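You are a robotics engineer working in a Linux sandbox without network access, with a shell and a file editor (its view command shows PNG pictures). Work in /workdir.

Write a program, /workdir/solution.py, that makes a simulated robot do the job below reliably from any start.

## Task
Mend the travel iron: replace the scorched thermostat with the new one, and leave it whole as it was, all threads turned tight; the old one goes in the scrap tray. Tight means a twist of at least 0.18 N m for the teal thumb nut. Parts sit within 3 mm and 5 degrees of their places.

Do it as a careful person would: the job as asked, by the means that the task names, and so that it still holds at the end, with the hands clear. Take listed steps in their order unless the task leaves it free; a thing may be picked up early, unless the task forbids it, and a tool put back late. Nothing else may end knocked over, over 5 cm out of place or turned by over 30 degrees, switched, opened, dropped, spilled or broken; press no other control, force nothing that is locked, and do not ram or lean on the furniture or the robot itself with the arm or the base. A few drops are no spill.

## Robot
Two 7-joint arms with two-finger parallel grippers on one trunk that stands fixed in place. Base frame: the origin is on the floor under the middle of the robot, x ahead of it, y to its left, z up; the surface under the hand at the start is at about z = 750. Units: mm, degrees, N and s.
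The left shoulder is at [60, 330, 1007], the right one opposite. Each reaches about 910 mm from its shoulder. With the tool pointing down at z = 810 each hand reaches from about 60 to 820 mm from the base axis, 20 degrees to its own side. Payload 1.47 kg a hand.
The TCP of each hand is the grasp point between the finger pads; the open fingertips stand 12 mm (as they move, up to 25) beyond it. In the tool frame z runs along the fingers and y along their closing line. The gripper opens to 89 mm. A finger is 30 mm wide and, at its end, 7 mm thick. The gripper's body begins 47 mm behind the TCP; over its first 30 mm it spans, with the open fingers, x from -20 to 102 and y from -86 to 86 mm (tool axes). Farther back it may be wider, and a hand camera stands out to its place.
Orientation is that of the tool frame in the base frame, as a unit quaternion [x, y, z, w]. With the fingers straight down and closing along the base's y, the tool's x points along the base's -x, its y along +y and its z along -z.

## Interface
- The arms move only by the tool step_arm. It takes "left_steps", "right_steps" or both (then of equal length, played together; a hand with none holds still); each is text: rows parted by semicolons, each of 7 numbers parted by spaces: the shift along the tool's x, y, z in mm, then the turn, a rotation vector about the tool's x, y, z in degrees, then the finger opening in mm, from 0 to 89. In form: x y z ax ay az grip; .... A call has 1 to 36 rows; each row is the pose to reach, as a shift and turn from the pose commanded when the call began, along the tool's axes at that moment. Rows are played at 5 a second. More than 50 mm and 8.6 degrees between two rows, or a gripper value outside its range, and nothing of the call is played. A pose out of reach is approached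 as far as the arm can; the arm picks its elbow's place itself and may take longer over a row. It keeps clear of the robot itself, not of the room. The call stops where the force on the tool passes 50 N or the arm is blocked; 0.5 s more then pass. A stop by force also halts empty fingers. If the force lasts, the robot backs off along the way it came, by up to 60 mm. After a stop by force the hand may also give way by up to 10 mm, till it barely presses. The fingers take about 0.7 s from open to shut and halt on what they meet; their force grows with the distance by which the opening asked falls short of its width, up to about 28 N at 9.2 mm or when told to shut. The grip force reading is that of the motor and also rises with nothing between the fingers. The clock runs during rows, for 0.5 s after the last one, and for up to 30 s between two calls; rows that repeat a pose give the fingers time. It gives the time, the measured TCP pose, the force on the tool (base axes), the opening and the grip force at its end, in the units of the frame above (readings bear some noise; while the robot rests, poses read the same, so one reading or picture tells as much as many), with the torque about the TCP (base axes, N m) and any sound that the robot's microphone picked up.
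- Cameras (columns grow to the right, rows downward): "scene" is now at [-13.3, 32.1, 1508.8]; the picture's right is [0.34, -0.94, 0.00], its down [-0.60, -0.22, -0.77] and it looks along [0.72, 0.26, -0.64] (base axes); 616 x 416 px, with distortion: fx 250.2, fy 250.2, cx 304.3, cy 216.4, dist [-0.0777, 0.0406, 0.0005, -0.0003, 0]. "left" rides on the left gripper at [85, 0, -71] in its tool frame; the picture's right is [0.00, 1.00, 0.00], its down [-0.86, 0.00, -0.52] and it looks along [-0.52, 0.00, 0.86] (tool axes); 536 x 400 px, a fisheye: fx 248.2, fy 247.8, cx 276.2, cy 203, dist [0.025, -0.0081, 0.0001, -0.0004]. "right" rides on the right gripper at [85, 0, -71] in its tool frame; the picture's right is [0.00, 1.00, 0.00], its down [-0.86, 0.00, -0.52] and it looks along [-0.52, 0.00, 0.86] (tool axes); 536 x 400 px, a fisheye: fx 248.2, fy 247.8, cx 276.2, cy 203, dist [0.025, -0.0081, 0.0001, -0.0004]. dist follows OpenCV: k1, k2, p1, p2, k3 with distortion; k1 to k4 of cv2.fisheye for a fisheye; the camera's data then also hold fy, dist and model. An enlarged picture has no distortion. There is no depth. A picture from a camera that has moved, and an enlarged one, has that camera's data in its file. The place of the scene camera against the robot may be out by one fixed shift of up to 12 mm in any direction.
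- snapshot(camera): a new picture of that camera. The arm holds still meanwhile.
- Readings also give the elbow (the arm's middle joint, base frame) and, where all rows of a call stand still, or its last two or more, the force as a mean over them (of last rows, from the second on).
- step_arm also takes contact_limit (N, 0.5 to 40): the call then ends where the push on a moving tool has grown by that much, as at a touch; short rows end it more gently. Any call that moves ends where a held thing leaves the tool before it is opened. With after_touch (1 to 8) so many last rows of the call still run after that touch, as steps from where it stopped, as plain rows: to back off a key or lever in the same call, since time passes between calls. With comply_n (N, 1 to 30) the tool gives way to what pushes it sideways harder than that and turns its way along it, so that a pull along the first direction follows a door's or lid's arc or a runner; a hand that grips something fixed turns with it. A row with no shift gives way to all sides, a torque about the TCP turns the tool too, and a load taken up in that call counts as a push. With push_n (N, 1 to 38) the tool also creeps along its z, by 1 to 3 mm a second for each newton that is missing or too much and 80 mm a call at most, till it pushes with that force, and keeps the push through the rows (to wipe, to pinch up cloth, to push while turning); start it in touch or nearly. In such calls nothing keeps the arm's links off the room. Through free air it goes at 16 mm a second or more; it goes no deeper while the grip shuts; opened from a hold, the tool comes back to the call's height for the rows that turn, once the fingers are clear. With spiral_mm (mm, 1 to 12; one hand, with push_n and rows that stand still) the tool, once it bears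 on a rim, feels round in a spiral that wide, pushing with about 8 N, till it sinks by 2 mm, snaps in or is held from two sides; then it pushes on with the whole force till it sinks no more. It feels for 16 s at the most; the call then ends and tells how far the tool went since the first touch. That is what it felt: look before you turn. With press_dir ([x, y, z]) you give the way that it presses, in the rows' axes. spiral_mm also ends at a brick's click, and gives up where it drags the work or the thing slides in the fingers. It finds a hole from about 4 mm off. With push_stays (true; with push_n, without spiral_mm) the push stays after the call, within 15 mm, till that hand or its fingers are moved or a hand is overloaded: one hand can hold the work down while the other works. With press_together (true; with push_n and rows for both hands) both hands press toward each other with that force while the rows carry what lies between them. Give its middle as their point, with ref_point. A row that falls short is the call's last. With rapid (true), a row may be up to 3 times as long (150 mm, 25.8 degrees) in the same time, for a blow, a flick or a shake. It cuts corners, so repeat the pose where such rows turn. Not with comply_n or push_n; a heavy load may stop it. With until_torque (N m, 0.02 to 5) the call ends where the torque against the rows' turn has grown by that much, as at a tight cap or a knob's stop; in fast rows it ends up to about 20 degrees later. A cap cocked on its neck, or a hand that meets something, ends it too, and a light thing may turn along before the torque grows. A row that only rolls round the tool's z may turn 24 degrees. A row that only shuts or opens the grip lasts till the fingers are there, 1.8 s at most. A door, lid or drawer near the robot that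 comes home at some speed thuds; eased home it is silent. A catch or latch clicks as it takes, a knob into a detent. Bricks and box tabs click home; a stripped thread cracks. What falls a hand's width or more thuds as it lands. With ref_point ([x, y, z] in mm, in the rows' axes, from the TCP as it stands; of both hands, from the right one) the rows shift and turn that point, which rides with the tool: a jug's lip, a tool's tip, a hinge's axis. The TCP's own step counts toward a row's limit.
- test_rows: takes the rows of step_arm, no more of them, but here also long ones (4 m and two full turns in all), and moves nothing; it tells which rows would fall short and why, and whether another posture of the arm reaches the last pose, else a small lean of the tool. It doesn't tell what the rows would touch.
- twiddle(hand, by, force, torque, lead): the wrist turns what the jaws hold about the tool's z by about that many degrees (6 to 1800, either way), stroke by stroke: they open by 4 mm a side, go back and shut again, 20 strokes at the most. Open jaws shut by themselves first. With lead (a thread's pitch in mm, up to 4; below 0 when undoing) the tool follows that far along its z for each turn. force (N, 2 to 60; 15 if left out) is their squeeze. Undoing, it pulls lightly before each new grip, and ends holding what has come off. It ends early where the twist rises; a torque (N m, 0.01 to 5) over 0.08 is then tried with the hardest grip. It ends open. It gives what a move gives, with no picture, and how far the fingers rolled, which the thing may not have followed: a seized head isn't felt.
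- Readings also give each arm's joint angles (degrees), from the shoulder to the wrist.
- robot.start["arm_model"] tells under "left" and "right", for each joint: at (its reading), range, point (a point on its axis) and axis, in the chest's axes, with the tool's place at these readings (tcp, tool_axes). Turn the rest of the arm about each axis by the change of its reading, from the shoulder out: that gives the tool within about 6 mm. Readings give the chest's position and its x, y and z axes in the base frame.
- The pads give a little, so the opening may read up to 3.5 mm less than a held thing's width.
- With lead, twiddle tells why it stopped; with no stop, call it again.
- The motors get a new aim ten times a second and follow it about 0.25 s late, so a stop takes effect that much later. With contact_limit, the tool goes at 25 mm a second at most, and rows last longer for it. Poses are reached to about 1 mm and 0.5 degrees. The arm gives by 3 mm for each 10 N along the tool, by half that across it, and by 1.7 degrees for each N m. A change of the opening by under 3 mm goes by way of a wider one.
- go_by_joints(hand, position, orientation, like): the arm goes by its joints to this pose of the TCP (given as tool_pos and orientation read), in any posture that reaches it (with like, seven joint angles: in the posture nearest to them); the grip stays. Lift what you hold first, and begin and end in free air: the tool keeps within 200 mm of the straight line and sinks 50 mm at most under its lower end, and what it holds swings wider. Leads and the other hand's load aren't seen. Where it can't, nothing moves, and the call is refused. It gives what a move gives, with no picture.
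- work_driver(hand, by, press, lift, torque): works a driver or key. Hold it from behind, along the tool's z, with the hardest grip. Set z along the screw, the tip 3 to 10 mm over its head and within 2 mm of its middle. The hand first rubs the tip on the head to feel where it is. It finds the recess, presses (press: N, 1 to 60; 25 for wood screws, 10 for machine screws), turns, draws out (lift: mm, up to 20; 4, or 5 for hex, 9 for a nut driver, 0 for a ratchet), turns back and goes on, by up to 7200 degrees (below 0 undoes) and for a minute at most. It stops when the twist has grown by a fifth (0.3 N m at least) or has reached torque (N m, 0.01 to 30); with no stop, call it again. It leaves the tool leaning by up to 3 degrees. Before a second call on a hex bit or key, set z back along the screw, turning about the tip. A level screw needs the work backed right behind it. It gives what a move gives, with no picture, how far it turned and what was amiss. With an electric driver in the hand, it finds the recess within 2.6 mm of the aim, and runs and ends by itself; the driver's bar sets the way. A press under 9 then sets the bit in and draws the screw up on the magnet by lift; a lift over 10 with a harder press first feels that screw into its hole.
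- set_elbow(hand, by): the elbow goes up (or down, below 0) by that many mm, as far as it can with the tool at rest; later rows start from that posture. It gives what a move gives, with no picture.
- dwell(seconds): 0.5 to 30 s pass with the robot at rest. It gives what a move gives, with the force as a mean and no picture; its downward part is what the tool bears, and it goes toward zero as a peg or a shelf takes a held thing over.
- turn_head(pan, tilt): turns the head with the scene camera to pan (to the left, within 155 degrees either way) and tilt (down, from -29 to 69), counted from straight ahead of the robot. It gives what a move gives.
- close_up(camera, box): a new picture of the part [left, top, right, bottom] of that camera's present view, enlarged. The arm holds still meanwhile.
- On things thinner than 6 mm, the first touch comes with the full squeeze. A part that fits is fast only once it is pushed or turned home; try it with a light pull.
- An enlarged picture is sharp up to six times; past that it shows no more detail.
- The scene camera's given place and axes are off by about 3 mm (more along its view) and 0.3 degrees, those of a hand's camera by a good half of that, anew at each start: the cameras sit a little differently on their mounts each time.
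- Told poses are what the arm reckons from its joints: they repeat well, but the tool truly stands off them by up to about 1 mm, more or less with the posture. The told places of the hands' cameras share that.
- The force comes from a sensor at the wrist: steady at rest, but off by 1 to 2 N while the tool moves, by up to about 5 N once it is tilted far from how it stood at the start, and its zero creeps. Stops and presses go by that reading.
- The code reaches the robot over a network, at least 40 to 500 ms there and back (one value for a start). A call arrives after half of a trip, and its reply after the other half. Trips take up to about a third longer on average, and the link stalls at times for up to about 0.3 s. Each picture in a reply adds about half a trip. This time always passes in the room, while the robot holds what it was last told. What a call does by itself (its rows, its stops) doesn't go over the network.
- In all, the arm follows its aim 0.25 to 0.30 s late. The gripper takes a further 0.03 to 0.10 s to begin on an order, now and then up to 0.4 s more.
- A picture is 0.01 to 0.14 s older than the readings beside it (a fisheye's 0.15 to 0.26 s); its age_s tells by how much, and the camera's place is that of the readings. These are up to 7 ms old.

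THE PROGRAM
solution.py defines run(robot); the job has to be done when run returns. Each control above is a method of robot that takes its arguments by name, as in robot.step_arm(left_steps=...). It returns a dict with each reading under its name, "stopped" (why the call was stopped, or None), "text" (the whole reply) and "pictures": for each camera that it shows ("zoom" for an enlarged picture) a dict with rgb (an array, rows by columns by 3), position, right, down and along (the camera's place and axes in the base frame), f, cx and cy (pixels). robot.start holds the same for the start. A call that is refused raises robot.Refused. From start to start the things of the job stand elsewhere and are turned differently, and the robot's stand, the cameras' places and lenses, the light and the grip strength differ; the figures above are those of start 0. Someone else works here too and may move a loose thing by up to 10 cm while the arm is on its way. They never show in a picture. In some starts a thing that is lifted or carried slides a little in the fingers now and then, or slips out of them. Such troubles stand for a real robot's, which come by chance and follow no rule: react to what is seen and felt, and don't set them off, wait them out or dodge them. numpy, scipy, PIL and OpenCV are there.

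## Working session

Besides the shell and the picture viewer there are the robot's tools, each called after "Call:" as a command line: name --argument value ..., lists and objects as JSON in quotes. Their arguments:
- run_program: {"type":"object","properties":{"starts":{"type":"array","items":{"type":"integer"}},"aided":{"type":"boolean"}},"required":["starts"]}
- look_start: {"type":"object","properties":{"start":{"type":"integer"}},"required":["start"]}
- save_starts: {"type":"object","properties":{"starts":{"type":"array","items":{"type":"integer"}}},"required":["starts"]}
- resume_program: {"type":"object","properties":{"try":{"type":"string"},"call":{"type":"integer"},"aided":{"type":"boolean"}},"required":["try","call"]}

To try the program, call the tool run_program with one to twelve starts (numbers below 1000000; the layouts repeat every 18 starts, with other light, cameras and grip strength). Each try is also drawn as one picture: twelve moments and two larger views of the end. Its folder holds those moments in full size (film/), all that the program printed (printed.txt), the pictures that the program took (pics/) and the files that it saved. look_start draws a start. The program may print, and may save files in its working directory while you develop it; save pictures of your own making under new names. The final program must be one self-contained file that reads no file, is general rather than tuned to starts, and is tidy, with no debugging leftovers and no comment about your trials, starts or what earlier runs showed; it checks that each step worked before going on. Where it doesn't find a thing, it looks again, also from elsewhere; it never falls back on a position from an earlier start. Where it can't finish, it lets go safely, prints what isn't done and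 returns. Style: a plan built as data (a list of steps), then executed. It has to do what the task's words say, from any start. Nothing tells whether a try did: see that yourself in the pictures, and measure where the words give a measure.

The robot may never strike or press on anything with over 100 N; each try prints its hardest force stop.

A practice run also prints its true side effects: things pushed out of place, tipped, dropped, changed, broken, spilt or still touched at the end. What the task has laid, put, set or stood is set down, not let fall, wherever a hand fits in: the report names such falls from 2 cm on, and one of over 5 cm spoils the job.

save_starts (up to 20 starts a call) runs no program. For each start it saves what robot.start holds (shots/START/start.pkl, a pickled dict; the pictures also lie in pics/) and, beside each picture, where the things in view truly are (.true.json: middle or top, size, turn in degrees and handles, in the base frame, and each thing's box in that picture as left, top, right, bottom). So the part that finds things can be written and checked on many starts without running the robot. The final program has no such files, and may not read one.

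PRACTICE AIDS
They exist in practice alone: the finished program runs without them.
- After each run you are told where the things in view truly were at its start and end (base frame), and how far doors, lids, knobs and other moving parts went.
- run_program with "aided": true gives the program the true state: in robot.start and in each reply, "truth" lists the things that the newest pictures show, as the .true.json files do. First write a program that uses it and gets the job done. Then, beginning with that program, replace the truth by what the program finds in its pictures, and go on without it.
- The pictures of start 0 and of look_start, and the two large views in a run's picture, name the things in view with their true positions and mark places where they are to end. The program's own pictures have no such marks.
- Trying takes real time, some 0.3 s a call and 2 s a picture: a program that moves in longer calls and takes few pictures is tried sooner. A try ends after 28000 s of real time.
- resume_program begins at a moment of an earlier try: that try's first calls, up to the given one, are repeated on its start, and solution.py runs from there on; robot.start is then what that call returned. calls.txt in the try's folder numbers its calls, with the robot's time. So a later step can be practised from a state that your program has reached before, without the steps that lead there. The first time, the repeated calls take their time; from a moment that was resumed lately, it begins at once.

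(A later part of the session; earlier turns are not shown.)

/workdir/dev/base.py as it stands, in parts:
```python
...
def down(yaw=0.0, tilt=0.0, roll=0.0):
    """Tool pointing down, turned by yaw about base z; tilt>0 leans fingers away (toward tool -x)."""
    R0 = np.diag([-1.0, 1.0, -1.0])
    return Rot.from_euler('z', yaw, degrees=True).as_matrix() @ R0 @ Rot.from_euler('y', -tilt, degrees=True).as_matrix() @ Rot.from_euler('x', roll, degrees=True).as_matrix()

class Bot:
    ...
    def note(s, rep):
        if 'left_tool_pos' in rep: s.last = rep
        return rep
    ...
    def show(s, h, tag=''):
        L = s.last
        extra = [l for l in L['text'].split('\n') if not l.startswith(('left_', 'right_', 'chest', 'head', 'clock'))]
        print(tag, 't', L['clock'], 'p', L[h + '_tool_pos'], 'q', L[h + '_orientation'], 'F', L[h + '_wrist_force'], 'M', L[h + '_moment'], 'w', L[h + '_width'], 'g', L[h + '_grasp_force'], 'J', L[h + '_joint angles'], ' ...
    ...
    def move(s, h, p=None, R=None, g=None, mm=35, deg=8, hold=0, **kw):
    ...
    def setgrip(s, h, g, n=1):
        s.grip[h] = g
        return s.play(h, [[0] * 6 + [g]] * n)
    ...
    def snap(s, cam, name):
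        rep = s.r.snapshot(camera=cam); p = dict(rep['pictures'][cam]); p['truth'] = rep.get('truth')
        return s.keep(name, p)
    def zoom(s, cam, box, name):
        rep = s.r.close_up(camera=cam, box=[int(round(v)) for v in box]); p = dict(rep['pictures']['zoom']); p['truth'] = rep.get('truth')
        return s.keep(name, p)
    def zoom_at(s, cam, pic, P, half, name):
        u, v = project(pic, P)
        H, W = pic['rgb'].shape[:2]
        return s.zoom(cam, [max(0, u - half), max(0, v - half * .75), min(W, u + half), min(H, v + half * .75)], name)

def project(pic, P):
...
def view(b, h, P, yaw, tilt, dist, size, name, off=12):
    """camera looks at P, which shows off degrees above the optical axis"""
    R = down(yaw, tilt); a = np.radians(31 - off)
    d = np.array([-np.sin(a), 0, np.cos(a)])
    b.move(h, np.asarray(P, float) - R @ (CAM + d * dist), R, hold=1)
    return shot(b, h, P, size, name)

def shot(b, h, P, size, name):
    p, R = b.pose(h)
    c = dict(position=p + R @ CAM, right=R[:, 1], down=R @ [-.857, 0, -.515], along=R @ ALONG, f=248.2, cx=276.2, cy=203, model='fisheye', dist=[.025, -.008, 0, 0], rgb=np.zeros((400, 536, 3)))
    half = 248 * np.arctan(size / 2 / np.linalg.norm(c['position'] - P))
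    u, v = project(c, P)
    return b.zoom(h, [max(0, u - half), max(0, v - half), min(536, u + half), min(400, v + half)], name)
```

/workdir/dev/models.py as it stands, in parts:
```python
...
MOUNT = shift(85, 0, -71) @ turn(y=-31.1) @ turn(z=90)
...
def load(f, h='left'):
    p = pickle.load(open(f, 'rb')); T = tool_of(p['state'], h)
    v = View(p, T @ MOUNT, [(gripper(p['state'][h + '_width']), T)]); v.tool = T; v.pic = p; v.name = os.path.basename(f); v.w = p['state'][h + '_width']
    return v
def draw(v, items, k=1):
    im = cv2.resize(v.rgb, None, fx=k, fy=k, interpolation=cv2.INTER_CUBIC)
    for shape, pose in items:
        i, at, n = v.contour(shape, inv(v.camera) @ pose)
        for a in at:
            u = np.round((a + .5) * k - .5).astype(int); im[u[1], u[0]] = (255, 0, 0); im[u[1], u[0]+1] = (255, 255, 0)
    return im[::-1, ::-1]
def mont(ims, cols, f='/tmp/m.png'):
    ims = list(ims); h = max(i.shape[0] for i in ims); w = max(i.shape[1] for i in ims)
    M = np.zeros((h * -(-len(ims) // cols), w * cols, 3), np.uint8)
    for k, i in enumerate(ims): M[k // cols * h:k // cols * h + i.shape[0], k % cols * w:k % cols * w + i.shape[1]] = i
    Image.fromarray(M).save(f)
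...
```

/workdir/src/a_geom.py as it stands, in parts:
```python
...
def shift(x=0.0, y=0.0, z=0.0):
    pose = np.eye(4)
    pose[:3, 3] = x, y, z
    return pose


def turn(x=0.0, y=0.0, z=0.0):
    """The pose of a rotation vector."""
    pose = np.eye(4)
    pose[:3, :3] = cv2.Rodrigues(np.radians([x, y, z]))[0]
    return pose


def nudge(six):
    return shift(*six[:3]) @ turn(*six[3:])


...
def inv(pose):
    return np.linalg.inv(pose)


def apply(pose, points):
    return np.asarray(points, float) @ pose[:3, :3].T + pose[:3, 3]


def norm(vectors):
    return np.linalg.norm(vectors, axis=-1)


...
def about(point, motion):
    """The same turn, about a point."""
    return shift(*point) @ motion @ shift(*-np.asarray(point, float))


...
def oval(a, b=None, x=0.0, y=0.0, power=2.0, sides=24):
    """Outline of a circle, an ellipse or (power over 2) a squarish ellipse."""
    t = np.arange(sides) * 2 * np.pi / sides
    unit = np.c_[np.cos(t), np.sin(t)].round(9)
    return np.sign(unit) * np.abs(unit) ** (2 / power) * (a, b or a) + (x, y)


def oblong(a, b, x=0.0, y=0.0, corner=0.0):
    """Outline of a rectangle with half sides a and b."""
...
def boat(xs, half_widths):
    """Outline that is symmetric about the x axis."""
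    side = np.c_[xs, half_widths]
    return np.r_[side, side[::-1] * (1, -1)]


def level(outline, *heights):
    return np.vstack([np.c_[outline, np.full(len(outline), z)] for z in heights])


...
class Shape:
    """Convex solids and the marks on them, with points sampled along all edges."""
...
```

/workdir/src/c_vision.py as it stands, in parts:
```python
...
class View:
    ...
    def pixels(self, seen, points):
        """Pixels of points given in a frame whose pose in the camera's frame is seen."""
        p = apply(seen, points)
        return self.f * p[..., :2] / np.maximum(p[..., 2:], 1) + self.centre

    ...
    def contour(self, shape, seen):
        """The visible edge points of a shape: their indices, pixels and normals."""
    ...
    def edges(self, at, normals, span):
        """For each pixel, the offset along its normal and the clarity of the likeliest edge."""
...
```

```bash
cd /workdir && cat > dev/shapefit.py <<'EOF'
exec(open('/workdir/dev/models.py').read())
def verts(sm): return np.vstack(list(sm[0]) + list(sm[1]))
def bary(shape, V, idx):
    P, T = shape.points[idx], shape.tangents[idx]
    D = V[None] - P[:, None]; s = (D * T[:, None]).sum(2); off = norm(D - s[..., None] * T[:, None])
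    on = off < 1e-4
    ia = np.where(on & (s < 0), s, -1e9).argmax(1); ib = np.where(on & (s > 0), s, 1e9).argmin(1)
    r = np.arange(len(P)); sa, sb = s[r, ia], s[r, ib]
    return ia, ib, (-sa / (sb - sa))[:, None]
def shapefit(models, groups, mount, msig, vsig=0.25, widths=(2, 1.5, 1, .8, .6, .5, .5, .4)):
    """models: name->(fn,p,sig); groups: list of dict(items=[(name,rel)], pose, sig, views)"""
    sl = {}; x0 = [np.array(mount, float)]; sg = [np.array(msig, float)]; n = 6
    for k, (fn, p, s) in models.items():
        sl[k] = slice(n, n + len(p)); n += len(p); x0.append(np.array(p, float)); sg.append(np.broadcast_to(s, len(p)))
    for g in groups:
        g['sl'] = slice(n, n + 6); n += 6; x0.append(np.zeros(6)); sg.append(np.array(g['sig'], float))
        g['vs'] = []
        for v in g['views']:
            g['vs'].append(slice(n, n + 3)); n += 3; x0.append(np.zeros(3)); sg.append(np.full(3, g.get('vsig', vsig)))
    x0 = np.concatenate(x0); sg = np.maximum(np.concatenate(sg), 1e-4); x = x0.copy()
    for width in widths:
        A = np.diag(sg ** -2.); b = (x0 - x) / sg ** 2
        SM = {k: fn(x[sl[k]]) for k, (fn, _, _) in models.items()}; S = {k: Shape(*SM[k], spacing=1.5) for k in SM}; V = {k: verts(SM[k]) for k in SM}
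        dV = {k: [(verts(fn(x[sl[k]] + .01 * e)) - V[k]) for e in np.eye(len(p))] for k, (fn, p, _) in models.items()}
        for g in groups:
            g['q'] = []
            for v, vs in zip(g['views'], g['vs']):
                def seen_of(x, rel): return inv(shift(*x[vs]) @ v.tool @ mounted(x[:6])) @ g['pose'] @ nudge(x[g['sl']]) @ rel
                v.camera = shift(*x[vs]) @ v.tool @ mounted(x[:6]); keep = list(v.blockers)
                for name, rel in g['items']:
                    v.blockers = keep + [(S[n2], g['pose'] @ nudge(x[g['sl']]) @ r2) for n2, r2 in g['items'] if n2 != name]
                    sh = S[name]; seen = seen_of(x, rel); idx, at, nr = v.contour(sh, seen)
                    if len(idx) < 5: continue
                    sc = v.f / np.median(apply(seen, sh.points[idx])[:, 2])
                    off, cl = v.edges(at, nr, max(width * sc, 1.5))
                    J = np.zeros((len(idx), n))
                    for s_ in (slice(0, 6), g['sl'], vs):
                        for j in range(s_.start, s_.stop):
                            y = x.copy(); y[j] += .01; J[:, j] = ((v.pixels(seen_of(y, rel), sh.points[idx]) - at) * nr).sum(1) / .01
                    ia, ib, t = bary(sh, V[name], idx)
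                    for j, d in enumerate(dV[name]):
                        J[:, sl[name].start + j] = ((v.pixels(seen, sh.points[idx] + d[ia] * (1 - t) + d[ib] * t) - at) * nr).sum(1) / .01
                    w = sh.weights[idx] * cl / (1 + (off / max(.8 * width * sc, 1.2)) ** 2) ** 2 / max(.3 * sc, .8) ** 2
                    A += J.T @ (J * w[:, None]); b += J.T @ (off * w)
                    g['q'].append(round(float(np.average(np.minimum(2 * cl, 1) * (abs(off) < max(.6 * sc, 1.3)), weights=sh.weights[idx])), 2))
                v.blockers = keep
        x = x + np.linalg.solve(A, b)
    print('mount', x[:6], '+-', np.sqrt(np.diag(np.linalg.inv(A)))[:6])
    for k in models: print(k, x[sl[k]].round(2).tolist())
    for g in groups:
        g['fit'] = g['pose'] @ nudge(x[g['sl']])
        print([i[0] for i in g['items']], g['fit'][:3, 3], x[g['sl']][3:], g['q'], 'view rms', np.sqrt(np.mean([x[s] ** 2 for s in g['vs']])).round(2))
    return x[:6], {k: x[sl[k]] for k in models}, S
def mounted(m): return shift(*m[:3]) @ about([85, 0, -71], turn(*m[3:])) @ MOUNT

def plate(p):
    a, b, h, sx, sy, sr, b1x, b1y, b2x, b2y, b3x, b3y, br, bh, cx = p
    S = [level(oblong(a, b, cx, corner=1.5), 0, h)]
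    M = []
    for s in (1, -1):
        for x, y in ((b1x, b1y), (b2x, b2y), (b3x, b3y)): S.append(level(oval(br, x=x, y=s * y, sides=16), h, bh))
        for t in (1, -1): M.append(level(oval(sr, x=cx + t * sx, y=s * sy, sides=12), h + .5))
    return S, M
XS = [-60, -35, -10, 15, 40, 62]
def skirt(p):
    lo = boat([p[0], p[0] + 1.5] + XS + [p[1] - 3, p[1]], [p[2] - 1.5, *p[2:10], 1])
    hi = boat([p[10], p[10] + 1.5] + XS + [p[11] - 3, p[11]], [p[12] - 1.5, *p[12:20], .7])
    h1, h2, h3, r1, r2, px, ins = p[20:]
    top = (hi + (10, 0)) * (1 - ins / 80, 1 - ins / 27) - (10, 0)
    return [np.r_[level(lo, 0, h1), level(hi, h2)], np.r_[level(hi, h2, h3 - ins), level(top, h3)]], [level(oval(r, x=x, sides=16), h3) for r, x in ((r1, 30), (r2, -22), (r1, px))]
def sole(p):
    lo = boat([p[0], p[0] + 1.5] + XS + [p[1] - 3, p[1]], [p[2] - 1.5, *p[2:10], 1])
    hi = boat([p[10], p[10] + 2.5] + XS + [p[11] - 3, p[11]], [p[12] - 2.5, *p[12:20], 1])
    h1, h2, h3, a, b, px, ph = p[20:]
    return [level(lo, 8, h1), level(hi, h1, h2), level(oblong(a, b, -22), h2, h3), np.r_[level(oval(3, x=30, sides=12), h2, 117.5), level(oval(2, x=30, sides=12), 119)], np.r_[level(oval(3, x=px, sides=12), h2, ph - 3), level(oval(1.5, x=px, sides=12), ph)]], []
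def tank(p):
    r, t, w0, w1, w2, w3, w4, h, ins, hr, ins2 = p
    xs = np.array([r, r + 1, r + 3, 0, 15, 30, t - 2.5, t]); ws = np.array([w0 - 2.5, w0 - .7, w0, w1, w2, w3, w4, .8])
    o = boat(xs, ws); top = boat(xs + np.array([1, 1, .5, 0, 0, 0, -1, -1]) * ins, ws - ins * np.array([.5, 1, 1, 1, 1, 1, .6, .2]))
    return [np.r_[level(o, 0, h - ins2), level(top, h)]], [level(oval(hr, sides=16), h)]
def handle(p):
    fa, fb, fx, fa2, fb2, fx2, ra, rb, rx, ra2, rb2, rx2, rz, ra3, rb3, rx3, rz3, bw, z0, z1, bc, s0, s1, sw, sz, hr, pw, fz, fi = p
    front = np.r_[level(oval(fa, fb, fx, power=pw), 32), level(oval(fa2, fb2, fx2, power=pw), fz), level(oval(fa2 - fi, fb2 - fi, fx2, power=pw), 60)]
    rear = np.r_[level(oval(ra, rb, rx, power=pw), 0), level(oval(ra2, rb2, rx2, power=pw), rz), level(oval(ra3, rb3, rx3, power=pw), rz3)]
    bar = np.roll(level(oblong(bw, (z1 - z0) / 2, 0, (z0 + z1) / 2, corner=bc), -98, -6), 1, axis=1)
    return [front, rear, bar], [level(oval(hr, sides=16), 60), level(oblong((s1 - s0) / 2, sw, (s0 + s1) / 2), max(sz, z1 + .01))]
def wheel(p): return [level(oval(p[0], sides=32), 0, p[1])], [level(oval(p[2], sides=16), p[1])]
def nut(p): return [np.r_[level(oval(p[0]), 0, p[1] - p[2]), level(oval(p[0] - p[2]), p[1])]], []
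def thermo(p):
    a, b, h, r, top, px, pa, pb = p
    return [np.r_[level(oblong(a, b, corner=1.2), 0.5, h - .7), level(oblong(a - .7, b - .7), 0, h)], np.r_[level(oval(r, sides=12), h, top - 3), level(oval(r - 1.4, sides=12), top)]], [level(oblong(pa, pb, s * px), h + .3) for s in (1, -1)]
MODELS = dict(
    plate=(plate, [120, 68, 8, 108, 57, 3.3, 49, 31.5, -52, 53, -98, 20, 5.5, 13, 2], [1.5]*2+[.3]+[1.5]*12),
    skirt=(skirt, [-89, 88, 41.5, 44.5, 45, 41, 35, 25, 15, 4, -87, 80, 25, 27, 27, 25, 21, 15, 9, 2.5, 13, 23, 35.3, 3.7, 4.3, -72, .8], 1.5),
    sole=(sole, [-90, 90, 42.5, 45.5, 46, 42, 36, 26, 16, 4, -81, 73, 34, 37, 37, 34, 28, 19, 9, 3.5, 12.5, 20, 25, 21, 15, -72, 58], 1.),
    tank=(tank, [-25, 47, 21.5, 17, 13, 8, 3, 32, 1.2, 3.6, 1.2], 1),
    handle=(handle, [18, 16, 0, 17, 16, 0, 14, 15, -101, 14, 16, -101, 52, 10, 14, -101, 60, 12.5, 42, 59, 5, -84, -26, 7, 60, 3.6, 2.5, 56, 2], 2),
    wheel=(wheel, [16.6, 14, 3.5], .5), nut=(nut, [13.3, 18, .7], .5), thermo=(thermo, [17, 11, 21, 3, 39.5, 11, 3, 8], 1))
def at(x, y, z, yaw=90): return shift(x, y, z) @ turn(z=yaw)
I4 = np.eye(4)
if __name__ == '__main__':
    R5, R6 = '/workdir/runs/005_start0/', '/workdir/runs/006_start0/'
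    L = lambda *pats: [load(f) for p in pats for f in sorted(glob.glob(p + '.pkl'))]
    flat = [2, 2, .3, .1, .1, 2]
    G = [dict(items=[('plate', I4), ('sole', I4)], pose=at(643, 151, 750), sig=flat, views=L(R6 + 'iron_bare?', R6 + 'pocket?')),
         dict(items=[('skirt', I4)], pose=at(664, 436, 750), sig=flat, views=L(R6 + 'skirt?', R6 + 'put_skirt')),
         dict(items=[('tank', I4)], pose=at(494.5, 411.5, 750), sig=flat, views=L(R6 + 'tank?', R5 + 'put_tank')),
         dict(items=[('handle', I4)], pose=at(533.5, 583, 767) @ turn(y=17) @ shift(49, 0, -30), sig=[2, 2, 2, .1, 1, 2], views=L(R6 + 'handle?', R5 + 'put_handle')),
         dict(items=[('wheel', I4)], pose=at(494.3, 291.5, 750), sig=flat, views=L(R6 + 'wheel?', R5 + 'put_wheel')),
         dict(items=[('nut', I4)], pose=at(493.5, 191.5, 750), sig=flat, views=L(R6 + 'nut?', R5 + 'put_nut')),
         dict(items=[('thermo', I4)], pose=at(494, 81, 750, 89), sig=flat, views=L(R6 + 'scorched?', R6 + 'put_scorched'))]
    m, P, S = shapefit(MODELS, G, np.zeros(6), [1.5] * 3 + [.5] * 3, widths=(3, 2.5, 2, 1.5, 1, .8, .6, .5, .5, .4))
    pickle.dump((m, P, [g['fit'] for g in G]), open('/workdir/dev/fit0.pkl', 'wb'))
    mont([draw(g['views'][k], [(S[n], g['fit'] @ r) for n, r in g['items']]) for g, k in [(G[0], 2), (G[1], 0), (G[2], 2), (G[3], 0), (G[3], 3), (G[6], 2)]], 3)
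EOF
time python3 dev/shapefit.py
```

```text
mount [ 0.78 -0.06 -2.02 -0.13 -0.16  0.06] +- [0.13 0.12 0.2  0.02 0.02 0.04]
plate [120.09, 68.45, 6.83, 108.89, 57.68, 3.53, 51.53, 32.15, -50.93, 53.15, -96.4, 20.26, 5.76, 12.09, 3.74]
skirt [-89.7, 87.72, 40.8, 44.29, 44.56, 41.29, 35.35, 26.97, 17.46, 4.94, -86.0, 77.72, 23.2, 24.66, 24.35, 22.46, 18.67, 13.19, 7.03, 2.11, 13.97, 20.67, 33.03, 3.7, 4.3, -72.0, -2.66]
sole [-89.68, 89.63, 41.7, 45.01, 45.49, 42.45, 36.8, 28.43, 19.13, 5.17, -81.16, 73.19, 33.06, 35.49, 35.92, 32.69, 26.67, 18.03, 8.12, 3.57, 13.12, 21.71, 26.38, 18.81, 15.45, -72.19, 59.56]
tank [-24.97, 47.49, 21.91, 17.22, 13.33, 8.8, 3.38, 31.95, 2.69, 3.56, 5.18]
handle [18.07, 15.32, -0.05, 17.69, 14.82, -0.18, 14.18, 16.03, -102.12, 13.13, 15.17, -102.25, 49.51, 10.63, 12.79, -101.96, 58.12, 12.47, 42.96, 61.21, 6.26, -84.07, -26.07, 7.0, 60.0, 3.45, 2.31, 56.78, 2.37]
wheel [18.09, 14.04, 3.53]
nut [13.64, 17.22, 1.52]
thermo [17.06, 11.0, 20.45, 2.97, 39.29, 12.33, 4.41, 8.09]
['plate', 'sole'] [642.2  151.5  749.14] [ 0.51  0.09 -0.13] [0.67, 0.94, 0.9, 0.92, 0.96, 0.84, 0.91, 0.7, 1.0, 0.86, 1.0, 0.6, 0.3, 0.8] view rms 0.35
['skirt'] [663.14 436.51 749.97] [ 0.05  0.14 -0.45] [0.88, 0.86, 0.91, 0.88, 0.72, 0.91] view rms 0.46
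['tank'] [494.12 410.9  749.86] [-0.12 -0.1   0.32] [0.98, 1.0, 0.98, 1.0, 0.98, 0.9] view rms 0.5
['handle'] [533.04 620.3  724.81] [ 0.02 -0.05  0.4 ] [0.82, 0.95, 0.94, 0.97, 0.93, 0.92] view rms 0.34
['wheel'] [494.22 292.65 750.17] [ 0.03  0.01 -2.04] [1.0, 1.0, 1.0, 0.96, 0.99, 0.96] view rms 0.48
['nut'] [493.87 193.08 750.07] [0.01 0.01 0.03] [1.0, 1.0, 0.99, 0.99, 1.0, 0.91] view rms 0.45
['thermo'] [494.36  82.12 749.53] [ 0.09 -0.09  0.47] [0.96, 0.95, 0.95, 0.94, 0.96, 0.97] view rms 0.25
real	0m6.594s
user	0m10.710s
sys	0m0.526s
```

View /tmp/m.png

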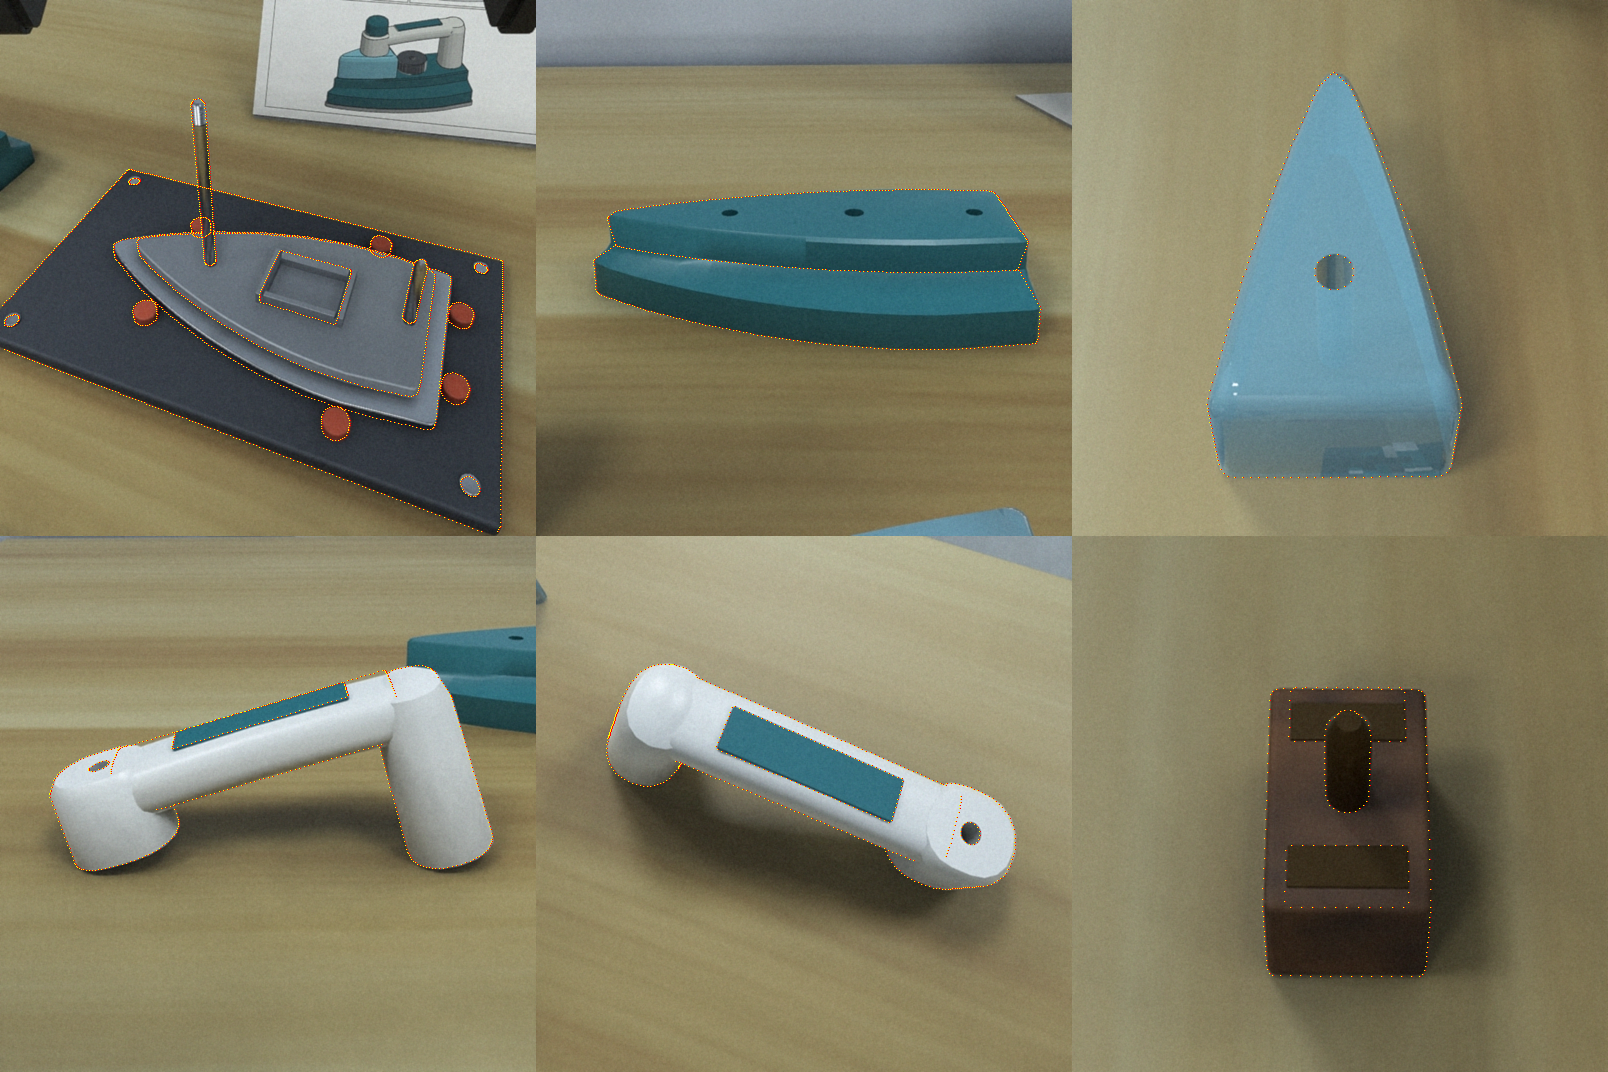

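```bash
cd /workdir && cat > dev/e5.py <<'EOF'

def run(robot):
    b = Bot(robot); L = 'left'
    T = {t['name']: t for t in robot.start['truth'] if 'centre' in t}
    X, Y = T['teal iron skirt']['centre'][:2]
    b.move('right', [320, -460, 1090]); b.move('left', [320, 480, 1090])
    b.note(robot.turn_head(pan=5, tilt=50))
    s = b.snap('scene', 'scene')
    T.update({t['name']: t for t in s['truth'] if 'centre' in t})
    uv = project(s, [[x, y, 750] for x in (330, 950) for y in (-400, 650)])
    b.zoom('scene', np.clip(np.r_[uv.min(0), uv.max(0)], 0, [616, 416] * 2), 'scene_wide')
    b.zoom_at('scene', s, [X, Y, 790], s['f'] * .2, 'scene_iron')
    for n in ('new thermostat', 'scrap tray'):
        if n in T: b.zoom_at('scene', s, T[n]['centre'], s['f'] * .2, 'scene_' + n.split()[1])
    for h, y in ((L, Y + 300), ('right', Y - 450)):
        b.move(h, [X - 170, y, 960], down())
        for g in (89, 50, 20):
            b.setgrip(h, g); b.zoom(h, [116, 150, 436, 370], 'fing_%s%d' % (h, g))
        b.setgrip(h, 89)
    for n in ('new thermostat', 'scrap tray'):
        if n in T:
            P = T[n]['centre']; az = np.degrees(np.arctan2(P[1] + 330, P[0] - 60))
            view(b, 'right', P, min(az, 30), 10, 300, 170, 'right_' + n.split()[1])
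    b.move('right', [320, -460, 1090], down())
    view(b, L, [X, Y, 800], 0, 0, 290, 280, 'iron0'); b.show(L)
    b.move(L, [X - 20, Y + 50, 930], down(90)); b.show(L)
    shot(b, L, [X, Y - 10, 800], 300, 'iron90')
    b.move(L, [X, Y + 30, 920], down(90)); b.show(L)
    shot(b, L, [X, Y - 10, 800], 300, 'iron90b')
    r = robot.test_rows(left_steps='44 0 0 0 0 0 89; 52 0 0 0 0 0 89; 52 0 -10 0 0 0 89; 52 0 -20 0 0 0 89; 52 0 -40 0 0 0 89; 52 0 -60 0 0 0 89')
    print({k: v for k, v in r.items() if k != 'truth'})
    b.move(L, [X, Y - 22, 920], down(90), mm=15); b.show(L)
    b.move(L, [X - 20, Y + 10, 920], down(180)); b.show(L)
    shot(b, L, [X, Y, 800], 300, 'iron180')
    b.move(L, [X - 20, Y - 10, 920], down(270)); b.show(L)
    shot(b, L, [X, Y + 10, 800], 300, 'iron270')
EOF
cat dev/base.py dev/e5.py > solution.py
```

```text
(no output)
```

Call:
run_program --starts '[1,13,17,5,9,6]' --aided true

```text
start 1: the program ran to its end; ended at 50 s after 38 calls; force stops 0; side effects: none; picture: runs/007_start1/film.png
truly, at the start (base frame, mm): new thermostat middle [583.0, 71.0, 770.0], turned 122.0 degrees; teal iron skirt middle [743.0, 202.0, 780.0], turned -90.0 degrees; grey heat wheel middle [743.0, 180.0, 805.0], turned -90.0 degrees; blue water tank middle [743.0, 243.0, 814.0], turned -90.0 degrees; white iron handle middle [743.0, 183.0, 828.0], turned -90.0 degrees; teal thumb nut middle [743.0, 232.0, 867.0], turned -90.0 degrees; scrap tray top [768.0, -19.0, 754.0], turned 123.0 degrees
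truly, at the end (base frame, mm): new thermostat middle [583.0, 71.0, 770.0], turned 122.0 degrees; teal iron skirt middle [743.0, 202.0, 780.0], turned -90.0 degrees; grey heat wheel middle [743.0, 180.0, 805.0], turned -90.0 degrees; blue water tank middle [743.0, 243.0, 814.0], turned -90.0 degrees; white iron handle middle [743.0, 183.0, 828.0], turned -90.0 degrees; teal thumb nut middle [743.0, 232.0, 867.0], turned -90.0 degrees; scrap tray top [768.0, -19.0, 754.0], turned 123.0 degrees; iron soleplate middle [743.0, 202.0, 813.0], turned -90.0 degrees; scrap tray middle [768.0, -19.0, 762.0], turned 123.0 degrees; leaflet middle [976.0, 276.0, 883.0], turned -91.0 degrees
REACH t 35.2 p [726.2, 210.2, 1001.6] q [0.001, 1.0, -0.003, 0.002] F [-0.5, -0.8, 0.5] M [0.07, -0.07, -0.01] w 88.9 g 0.0 J [175.6, -64.4, -105.4, 27.0, -64.6, 105.8, -157.4] stop  ['left hand out of reach, approached as far as the arm can: row 10 (row 10: joint 1 at its end (1 is at the shoulder); short by 13.0 mm and 0.0 degrees)']
 t 35.2 p [726.2, 210.2, 1001.6] q [0.001, 1.0, -0.003, 0.002] F [-0.5, -0.8, 0.5] M [0.07, -0.07, -0.01] w 88.9 g 0.0 J [175.6, -64.4, -105.4, 27.0, -64.6, 105.8, -157.4] stop  ['left hand out of reach, approached as far as the arm can: row 10 (row 10: joint 1 at its end (1 is at the shoulder); short by 13.0 mm and 0.0 degrees)']
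 t 38.7 p [723.4, 254.3, 929.8] q [0.708, -0.707, -0.003, -0.003] F [-0.2, -0.3, 0.1] M [0.04, -0.03, -0.01] w 88.9 g 0.1 J [155.2, -66.4, -100.9, 55.8, -64.8, 95.0, -60.1] stop  []
 t 40.8 p [743.6, 233.9, 921.1] q [-0.707, 0.707, -0.001, -0.001] F [-0.1, -0.1, -0.1] M [0.01, -0.03, 0.0] w 88.9 g 0.0 J [164.7, -69.3, -103.5, 42.7, -66.2, 96.3, -63.6] stop  []
{'stopped': None, 'text': 'left hand would fall short: row 5, 6 (row 5: joint 1 at its end (1 is at the shoulder); short by 21.0 mm and 0.0 degrees; no clear posture reaches the last pose from here; it does with the tool turned by [0.0, -15.0, 0.0] degrees about the base axes)', 'left hand would fall short': 'row 5, 6 (row 5: joint 1 at its end (1 is at the shoulder); short by 21.0 mm and 0.0 degrees; no clear posture reaches the last pose from here; it does with the tool turned by [0.0, -15.0, 0.0] degrees about the base axes)', 'pictures': {}}
 t 43.5 p [742.4, 178.2, 919.7] q [-0.707, 0.707, -0.001, -0.001] F [-0.1, -0.1, 0.0] M [0.01, -0.02, 0.0] w 88.9 g 0.1 J [174.7, -70.9, -105.1, 33.8, -67.0, 97.7, -62.4] stop  []
 t 46.6 p [723.0, 212.5, 919.5] q [1.0, 0.002, 0.0, -0.001] F [-0.4, -0.2, 0.1] M [0.02, -0.06, 0.0] w 88.9 g 0.1 J [160.3, -64.9, -106.8, 54.7, -60.2, 91.8, 32.0] stop  []
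 t 50.2 p [723.3, 191.5, 920.3] q [0.708, 0.706, -0.001, -0.001] F [-0.3, 0.0, 0.1] M [0.01, -0.05, 0.0] w 88.9 g 0.1 J [165.0, -62.2, -114.9, 52.4, -53.3, 89.5, 120.8] stop  []

start 13: the program ran to its end; ended at 57 s after 41 calls; force stops 0; side effects: none; picture: runs/007_start13/film.png
truly, at the start (base frame, mm): new thermostat middle [518.0, -227.0, 770.0], turned 135.0 degrees; teal iron skirt middle [693.0, 52.0, 780.0], turned -90.0 degrees; grey heat wheel middle [693.0, 30.0, 805.0], turned -90.0 degrees; blue water tank middle [693.0, 93.0, 814.0], turned -90.0 degrees; white iron handle middle [693.0, 33.0, 828.0], turned -90.0 degrees; teal thumb nut middle [693.0, 82.0, 867.0], turned -90.0 degrees; scrap tray top [559.0, -22.0, 754.0], turned 50.0 degrees; scrap tray middle [559.0, -22.0, 762.0], turned 50.0 degrees; iron soleplate middle [693.0, 52.0, 813.0], turned -90.0 degrees
truly, at the end (base frame, mm): new thermostat middle [518.0, -227.0, 770.0], turned 135.0 degrees; teal iron skirt middle [693.0, 52.0, 780.0], turned -90.0 degrees; grey heat wheel middle [693.0, 30.0, 805.0], turned -90.0 degrees; blue water tank middle [693.0, 93.0, 814.0], turned -90.0 degrees; white iron handle middle [693.0, 33.0, 828.0], turned -90.0 degrees; teal thumb nut middle [693.0, 82.0, 867.0], turned -90.0 degrees; scrap tray top [559.0, -22.0, 754.0], turned 50.0 degrees; iron soleplate middle [693.0, 52.0, 813.0], turned -90.0 degrees; scrap tray middle [559.0, -22.0, 762.0], turned 50.0 degrees; leaflet middle [995.0, -51.0, 883.0], turned -78.0 degrees
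05, -0.03, 0.0] w 88.7 g 0.1 J [175.6, -63.2, -97.3, 45.8, -65.3, 103.6, -137.2] stop  ['left hand out of reach, approached as far as the arm can: row 10 (row 10: joint 1 at its end (1 is at the shoulder); short by 30.0 mm and 0.0 degrees)']
 t 41.2 p [670.1, 78.6, 997.8] q [-0.002, 1.0, -0.001, -0.002] F [-0.1, 0.5, 0.2] M [-0.05, -0.03, 0.0] w 88.7 g 0.1 J [175.6, -63.2, -97.3, 45.8, -65.3, 103.6, -137.2] stop  ['left hand out of reach, approached as far as the arm can: row 10 (row 10: joint 1 at its end (1 is at the shoulder); short by 30.0 mm and 0.0 degrees)']
 t 45.1 p [672.8, 102.3, 930.7] q [-0.706, 0.708, 0.002, 0.004] F [-0.3, 0.1, 0.3] M [-0.02, -0.04, 0.0] w 88.7 g 0.0 J [165.2, -62.8, -103.4, 62.7, -60.3, 91.7, -45.2] stop  []
 t 46.8 p [692.6, 81.5, 920.0] q [0.708, -0.707, 0.0, 0.001] F [-0.3, -0.2, 0.0] M [0.01, -0.05, 0.0] w 88.7 g 0.1 J [173.7, -66.3, -106.2, 51.0, -61.7, 93.0, -47.8] stop  []
{'stopped': None, 'text': 'left hand would fall short: row 1, 2, 3, 4, 5, 6 (row 1: joint 1 at its end (1 is at the shoulder); short by 31.0 mm and 0.0 degrees; no clear posture reaches the last pose from here; it does with the tool turned by [0.0, -15.0, 0.0] degrees about the base axes)', 'left hand would fall short': 'row 1, 2, 3, 4, 5, 6 (row 1: joint 1 at its end (1 is at the shoulder); short by 31.0 mm and 0.0 degrees; no clear posture reaches the last pose from here; it does with the tool turned by [0.0, -15.0, 0.0] degrees about the base axes)', 'pictures': {}}
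REACH t 48.9 p [692.5, 67.3, 920.1] q [-0.706, 0.708, -0.002, 0.0] F [-0.4, 0.4, 0.3] M [-0.06, -0.07, 0.0] w 88.7 g 0.1 J [175.6, -73.5, -91.4, 47.5, -76.8, 99.8, -46.1] stop  ['left hand out of reach, approached as far as the arm can: row 2 (row 2: joint 1 at its end (1 is at the shoulder); short by 12.0 mm and 0.0 degrees)']
 t 48.9 p [692.5, 67.3, 920.1] q [-0.706, 0.708, -0.002, 0.0] F [-0.4, 0.4, 0.3] M [-0.06, -0.07, 0.0] w 88.7 g 0.1 J [175.6, -73.5, -91.4, 47.5, -76.8, 99.8, -46.1] stop  ['left hand out of reach, approached as far as the arm can: row 2 (row 2: joint 1 at its end (1 is at the shoulder); short by 12.0 mm and 0.0 degrees)']
 t 52.1 p [673.6, 62.4, 919.8] q [1.0, 0.004, 0.002, -0.001] F [-0.2, 0.4, 0.0] M [-0.06, -0.04, 0.0] w 88.7 g 0.1 J [171.2, -70.1, -95.4, 56.6, -70.7, 96.4, 48.5] stop  []
 t 56.0 p [672.7, 42.1, 920.0] q [0.708, 0.706, -0.004, 0.0] F [0.0, 0.4, 0.2] M [-0.05, 0.0, 0.0] w 88.7 g 0.0 J [175.7, -70.9, -95.6, 51.7, -71.2, 97.5, 137.6] stop  []

start 17: the program ran to its end; ended at 62 s after 41 calls; force stops 0; side effects: none; picture: runs/007_start17/film.png
truly, at the start (base frame, mm): new thermostat middle [655.0, 124.0, 770.0], turned 55.0 degrees; teal iron skirt middle [543.0, 102.0, 780.0], turned -90.0 degrees; grey heat wheel middle [543.0, 80.0, 805.0], turned -90.0 degrees; blue water tank middle [543.0, 143.0, 814.0], turned -90.0 degrees; white iron handle middle [543.0, 83.0, 828.0], turned -90.0 degrees; teal thumb nut middle [543.0, 132.0, 867.0], turned -90.0 degrees; scrap tray top [430.0, -183.0, 754.0], turned 139.0 degrees; scrap tray middle [430.0, -183.0, 762.0], turned 139.0 degrees; iron soleplate middle [543.0, 102.0, 813.0], turned -90.0 degrees
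truly, at the end (base frame, mm): new thermostat middle [655.0, 124.0, 770.0], turned 55.0 degrees; teal iron skirt middle [543.0, 102.0, 780.0], turned -90.0 degrees; grey heat wheel middle [543.0, 80.0, 805.0], turned -90.0 degrees; blue water tank middle [543.0, 143.0, 814.0], turned -90.0 degrees; white iron handle middle [543.0, 83.0, 828.0], turned -90.0 degrees; teal thumb nut middle [543.0, 132.0, 867.0], turned -90.0 degrees; scrap tray top [430.0, -183.0, 754.0], turned 139.0 degrees; iron soleplate middle [543.0, 102.0, 813.0], turned -90.0 degrees; leaflet middle [793.0, -30.0, 883.0], turned -88.0 degrees; scrap tray middle [430.0, -183.0, 762.0], turned 139.0 degrees
 t 45.1 p [534.5, 102.8, 1005.2] q [0.0, 1.0, -0.001, 0.003] F [0.1, -0.1, 0.3] M [0.02, 0.02, 0.01] w 88.9 g 0.0 J [143.7, -24.9, -105.6, 98.3, -24.9, 75.6, -137.0] stop  []
 t 49.1 p [523.2, 151.8, 930.0] q [0.709, -0.705, 0.0, 0.002] F [-0.1, -0.1, 0.0] M [0.01, 0.0, 0.01] w 88.9 g 0.0 J [145.2, -13.3, -120.7, 114.3, -13.0, 59.5, -59.1] stop  []
 t 51.1 p [542.0, 131.7, 919.7] q [-0.705, 0.709, -0.001, 0.001] F [0.0, 0.2, 0.0] M [-0.02, 0.01, 0.0] w 88.9 g 0.1 J [151.2, -20.9, -123.0, 109.1, -20.1, 60.7, -53.7] stop  []
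{'stopped': None, 'text': 'every row is in reach', 'every row is in reach': '', 'pictures': {}}
 t 53.9 p [544.1, 80.1, 921.0] q [0.708, -0.706, 0.001, -0.001] F [0.0, -0.2, 0.1] M [0.01, 0.02, -0.01] w 88.9 g 0.1 J [158.4, -27.4, -122.4, 102.7, -25.6, 64.1, -45.2] stop  []
 t 57.2 p [522.2, 112.3, 919.6] q [1.0, 0.003, -0.003, -0.002] F [-0.3, -0.1, -0.2] M [0.01, -0.03, 0.0] w 88.9 g 0.0 J [155.4, -17.4, -125.6, 111.3, -16.3, 59.8, 37.2] stop  []
 t 61.3 p [523.3, 91.5, 920.1] q [0.709, 0.705, -0.001, 0.002] F [-0.1, 0.1, -0.1] M [-0.01, -0.01, 0.0] w 88.9 g 0.0 J [155.5, -21.0, -122.4, 109.2, -20.1, 60.5, 131.1] stop  []

start 5: the program ran to its end; ended at 54 s after 41 calls; force stops 0; side effects: none; picture: runs/007_start5/film.png
truly, at the start (base frame, mm): new thermostat middle [426.0, 11.0, 770.0], turned 41.0 degrees; teal iron skirt middle [593.0, 202.0, 780.0], turned -90.0 degrees; grey heat wheel middle [593.0, 180.0, 805.0], turned -90.0 degrees; blue water tank middle [593.0, 243.0, 814.0], turned -90.0 degrees; white iron handle middle [593.0, 183.0, 828.0], turned -90.0 degrees; teal thumb nut middle [593.0, 232.0, 867.0], turned -90.0 degrees; scrap tray top [529.0, -90.0, 754.0], turned 99.0 degrees; scrap tray middle [529.0, -90.0, 762.0], turned 99.0 degrees; iron soleplate middle [593.0, 202.0, 813.0], turned -90.0 degrees
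truly, at the end (base frame, mm): new thermostat middle [426.0, 11.0, 770.0], turned 41.0 degrees; teal iron skirt middle [593.0, 202.0, 780.0], turned -90.0 degrees; grey heat wheel middle [593.0, 180.0, 805.0], turned -90.0 degrees; blue water tank middle [593.0, 243.0, 814.0], turned -90.0 degrees; white iron handle middle [593.0, 183.0, 828.0], turned -90.0 degrees; teal thumb nut middle [593.0, 232.0, 867.0], turned -90.0 degrees; scrap tray top [529.0, -90.0, 754.0], turned 99.0 degrees; iron soleplate middle [593.0, 202.0, 813.0], turned -90.0 degrees; leaflet middle [865.0, 182.0, 883.0], turned -89.0 degrees; scrap tray middle [529.0, -90.0, 762.0], turned 99.0 degrees
 t 38.0 p [584.0, 201.9, 1003.3] q [0.0, 1.0, 0.0, -0.001] F [-0.2, 0.1, 0.1] M [-0.02, -0.02, 0.0] w 88.8 g 0.0 J [133.0, -54.0, -84.4, 91.6, -53.7, 93.7, -132.4] stop  []
 t 41.6 p [572.8, 252.3, 930.0] q [0.708, -0.706, 0.001, -0.001] F [-0.3, -0.3, 0.3] M [0.03, -0.05, 0.0] w 88.8 g 0.0 J [121.6, -43.9, -95.1, 106.5, -45.9, 74.6, -50.0] stop  []
 t 43.9 p [593.1, 232.7, 919.8] q [-0.706, 0.708, 0.001, 0.001] F [0.2, 0.1, 0.0] M [-0.03, 0.04, 0.0] w 88.8 g 0.0 J [129.5, -45.9, -100.0, 101.3, -47.2, 75.0, -49.3] stop  []
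{'stopped': None, 'text': 'every row is in reach', 'every row is in reach': '', 'pictures': {}}
 t 47.0 p [592.9, 179.2, 920.4] q [-0.706, 0.708, 0.001, 0.001] F [-0.1, 0.3, 0.0] M [-0.05, 0.0, -0.01] w 88.8 g 0.1 J [137.8, -46.5, -102.0, 98.2, -47.2, 75.7, -44.5] stop  []
 t 50.1 p [573.1, 211.7, 920.1] q [1.0, 0.0, -0.001, 0.001] F [0.0, -0.1, 0.0] M [0.02, 0.0, 0.0] w 88.8 g 0.0 J [133.7, -30.6, -110.4, 106.7, -31.5, 65.4, 34.7] stop  []
 t 53.8 p [573.6, 192.1, 919.8] q [0.705, 0.709, -0.001, 0.004] F [-0.2, 0.2, 0.2] M [-0.03, -0.02, 0.01] w 88.8 g 0.0 J [147.7, -21.8, -126.8, 106.8, -19.6, 60.8, 119.0] stop  []

start 9: the program ran to its end; ended at 49 s after 38 calls; force stops 0; side effects: none; picture: runs/007_start9/film.png
truly, at the start (base frame, mm): new thermostat middle [552.0, -85.0, 770.0], turned 171.0 degrees; teal iron skirt middle [693.0, 102.0, 780.0], turned -90.0 degrees; grey heat wheel middle [693.0, 80.0, 805.0], turned -90.0 degrees; white iron handle middle [693.0, 83.0, 828.0], turned -90.0 degrees; teal thumb nut middle [693.0, 132.0, 867.0], turned -90.0 degrees; scrap tray top [813.0, -150.0, 754.0], turned -90.0 degrees
truly, at the end (base frame, mm): new thermostat middle [552.0, -85.0, 770.0], turned 171.0 degrees; teal iron skirt middle [693.0, 102.0, 780.0], turned -90.0 degrees; grey heat wheel middle [693.0, 80.0, 805.0], turned -90.0 degrees; blue water tank middle [693.0, 143.0, 814.0], turned -90.0 degrees; white iron handle middle [693.0, 83.0, 828.0], turned -90.0 degrees; teal thumb nut middle [693.0, 132.0, 867.0], turned -90.0 degrees; scrap tray top [813.0, -150.0, 754.0], turned -90.0 degrees; iron soleplate middle [693.0, 102.0, 813.0], turned -90.0 degrees; leaflet middle [917.0, 194.0, 883.0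], turned -86.0 degrees; scrap tray middle [813.0, -150.0, 762.0], turned -90.0 degrees
 t 33.5 p [683.5, 102.6, 1002.8] q [0.0, 1.0, 0.0, 0.001] F [-0.4, -0.2, 0.0] M [0.02, -0.05, 0.0] w 88.8 g 0.1 J [175.4, -64.8, -93.6, 42.0, -70.1, 106.1, -140.5] stop  []
 t 37.0 p [673.0, 151.2, 930.8] q [0.709, -0.705, -0.002, 0.001] F [-0.7, -0.6, -0.2] M [0.1, -0.1, 0.0] w 88.8 g 0.2 J [156.2, -64.5, -97.3, 68.7, -63.7, 93.0, -45.7] stop  []
 t 39.0 p [693.7, 132.6, 920.7] q [-0.705, 0.709, 0.001, -0.001] F [-0.6, -0.4, -0.2] M [0.06, -0.07, 0.0] w 88.8 g 0.2 J [163.8, -66.9, -100.1, 59.2, -65.1, 93.6, -48.6] stop  []
{'stopped': None, 'text': 'left hand would fall short: row 5, 6 (row 5: joint 1 at its end (1 is at the shoulder); short by 10.0 mm and 0.0 degrees; another posture of the arm reaches the last pose)', 'left hand would fall short': 'row 5, 6 (row 5: joint 1 at its end (1 is at the shoulder); short by 10.0 mm and 0.0 degrees; another posture of the arm reaches the last pose)', 'pictures': {}}
 t 41.0 p [692.7, 80.9, 920.2] q [0.707, -0.707, 0.002, -0.002] F [-0.4, 0.2, 0.0] M [0.0, -0.06, 0.01] w 88.8 g 0.0 J [173.2, -68.1, -102.0, 51.1, -65.9, 94.6, -47.0] stop  []
 t 44.9 p [672.1, 110.0, 918.4] q [1.0, 0.0, 0.001, -0.001] F [-0.4, 0.0, 0.1] M [0.01, -0.05, 0.0] w 88.8 g 0.1 J [162.9, -62.5, -104.4, 66.0, -59.4, 89.3, 45.1] stop  []
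 t 48.4 p [672.7, 92.0, 920.9] q [0.705, 0.709, 0.0, 0.002] F [-0.6, -0.7, -0.2] M [0.11, -0.07, -0.01] w 88.8 g 0.0 J [168.0, -57.9, -114.2, 63.7, -50.7, 85.4, 133.4] stop  []

start 6: the program ran to its end; ended at 60 s after 38 calls; force stops 0; side effects: none; picture: runs/007_start6/film.png
truly, at the start (base frame, mm): new thermostat middle [624.0, -52.0, 770.0], turned 168.0 degrees; teal iron skirt middle [643.0, 102.0, 780.0], turned -90.0 degrees; grey heat wheel middle [643.0, 80.0, 805.0], turned -90.0 degrees; blue water tank middle [643.0, 143.0, 814.0], turned -90.0 degrees; white iron handle middle [643.0, 83.0, 828.0], turned -90.0 degrees; teal thumb nut middle [643.0, 132.0, 867.0], turned -90.0 degrees; scrap tray top [650.0, -153.0, 754.0], turned 93.0 degrees; iron soleplate middle [643.0, 102.0, 813.0], turned -90.0 degrees
truly, at the end (base frame, mm): new thermostat middle [624.0, -52.0, 770.0], turned 168.0 degrees; teal iron skirt middle [643.0, 102.0, 780.0], turned -90.0 degrees; grey heat wheel middle [643.0, 80.0, 805.0], turned -90.0 degrees; blue water tank middle [643.0, 143.0, 814.0], turned -90.0 degrees; white iron handle middle [643.0, 83.0, 828.0], turned -90.0 degrees; teal thumb nut middle [643.0, 132.0, 867.0], turned -90.0 degrees; scrap tray top [650.0, -153.0, 754.0], turned 93.0 degrees; iron soleplate middle [643.0, 102.0, 813.0], turned -90.0 degrees; leaflet middle [854.0, 5.0, 883.0], turned -85.0 degrees; scrap tray middle [650.0, -153.0, 762.0], turned 93.0 degrees
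 t 42.7 p [633.3, 101.9, 1003.4] q [-0.001, 1.0, 0.001, -0.001] F [-0.1, 0.0, -0.3] M [0.01, -0.01, 0.0] w 88.9 g 0.1 J [162.6, -48.5, -108.9, 68.1, -45.2, 91.4, -135.9] stop  []
 t 46.9 p [623.1, 151.5, 929.9] q [-0.706, 0.708, 0.0, 0.0] F [-0.5, -0.3, -0.3] M [0.04, -0.07, 0.0] w 88.9 g 0.1 J [154.4, -39.0, -121.0, 88.2, -34.4, 72.6, -51.8] stop  []
 t 48.8 p [642.9, 132.3, 919.6] q [-0.706, 0.708, -0.001, 0.0] F [0.0, -0.4, -1.0] M [0.04, 0.0, 0.01] w 88.9 g 0.1 J [160.4, -43.9, -123.5, 81.1, -36.9, 74.4, -50.9] stop  []
{'stopped': None, 'text': 'every row is in reach', 'every row is in reach': '', 'pictures': {}}
 t 51.9 p [643.1, 80.3, 920.4] q [-0.706, 0.708, -0.001, 0.001] F [-0.3, 0.2, 0.2] M [-0.02, -0.05, 0.0] w 88.9 g 0.0 J [169.1, -46.8, -125.8, 74.5, -37.6, 76.7, -47.5] stop  []
 t 55.2 p [623.2, 111.4, 920.0] q [1.0, 0.004, 0.0, -0.002] F [-0.2, 0.0, -0.1] M [-0.01, -0.02, 0.0] w 88.9 g 0.1 J [163.4, -39.3, -127.4, 85.2, -32.3, 71.6, 40.5] stop  []
 t 59.4 p [623.3, 92.2, 920.0] q [0.708, 0.707, 0.001, 0.001] F [-0.1, -0.2, -0.1] M [0.04, -0.03, 0.0] w 88.9 g 0.0 J [166.6, -40.3, -128.5, 82.9, -32.2, 72.1, 131.2] stop  []
```

```bash
ls /workdir/runs
```

```text
002_start0
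003_start0
004_start0
005_start0
006_start0
007_start1
007_start13
007_start17
007_start5
007_start6
007_start9
```

```bash
cd /workdir && cat > dev/e6.py <<'EOF'

def run(robot):
    b = Bot(robot); L = 'left'
    X, Y = 693, 52
    def sh(h, t=''): print(t, b.last['clock'], b.last[h + '_tool_pos'], b.last[h + '_joint angles'], b.last[h + '_elbow'])
    b.move('right', [320, -460, 1090]); b.move('left', [320, 480, 1090])
    for h, s in (('left', 1), ('right', -1)):
        R = down(90 * s)
        b.move(h, [540, 330 * s, 980], R); sh(h)
        try:
            r = b.note(robot.go_by_joints(hand=h, position=[560, 330 * s, 980], orientation=list(Rot.from_matrix(R).as_quat()), like=[0, 15, 0, 110, 0, 55, -82])); sh(h, 'joints')
        except robot.Refused as e: print('refused', e)
        for p in ([X, Y + 30, 925], [X, Y - 22, 925], [X, Y - 22, 935], [743, 180, 925], [560, 330, 925], [400, 200, 925], [X, Y - 22, 925], [390, 400, 925], [390, 400, 800], [390, 400, 925], [543, 30, 925], [500, 620, 925], [X, Y - 22, 925], [320, 480, 1090]):
            if h == 'right' and p[1] < 100: p = [p[0], 110, 925]
            b.move(h, np.array(p) * [1, s, 1], R); sh(h, p)
EOF
cat dev/base.py dev/e6.py > solution.py
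```

```text
(no output)
```

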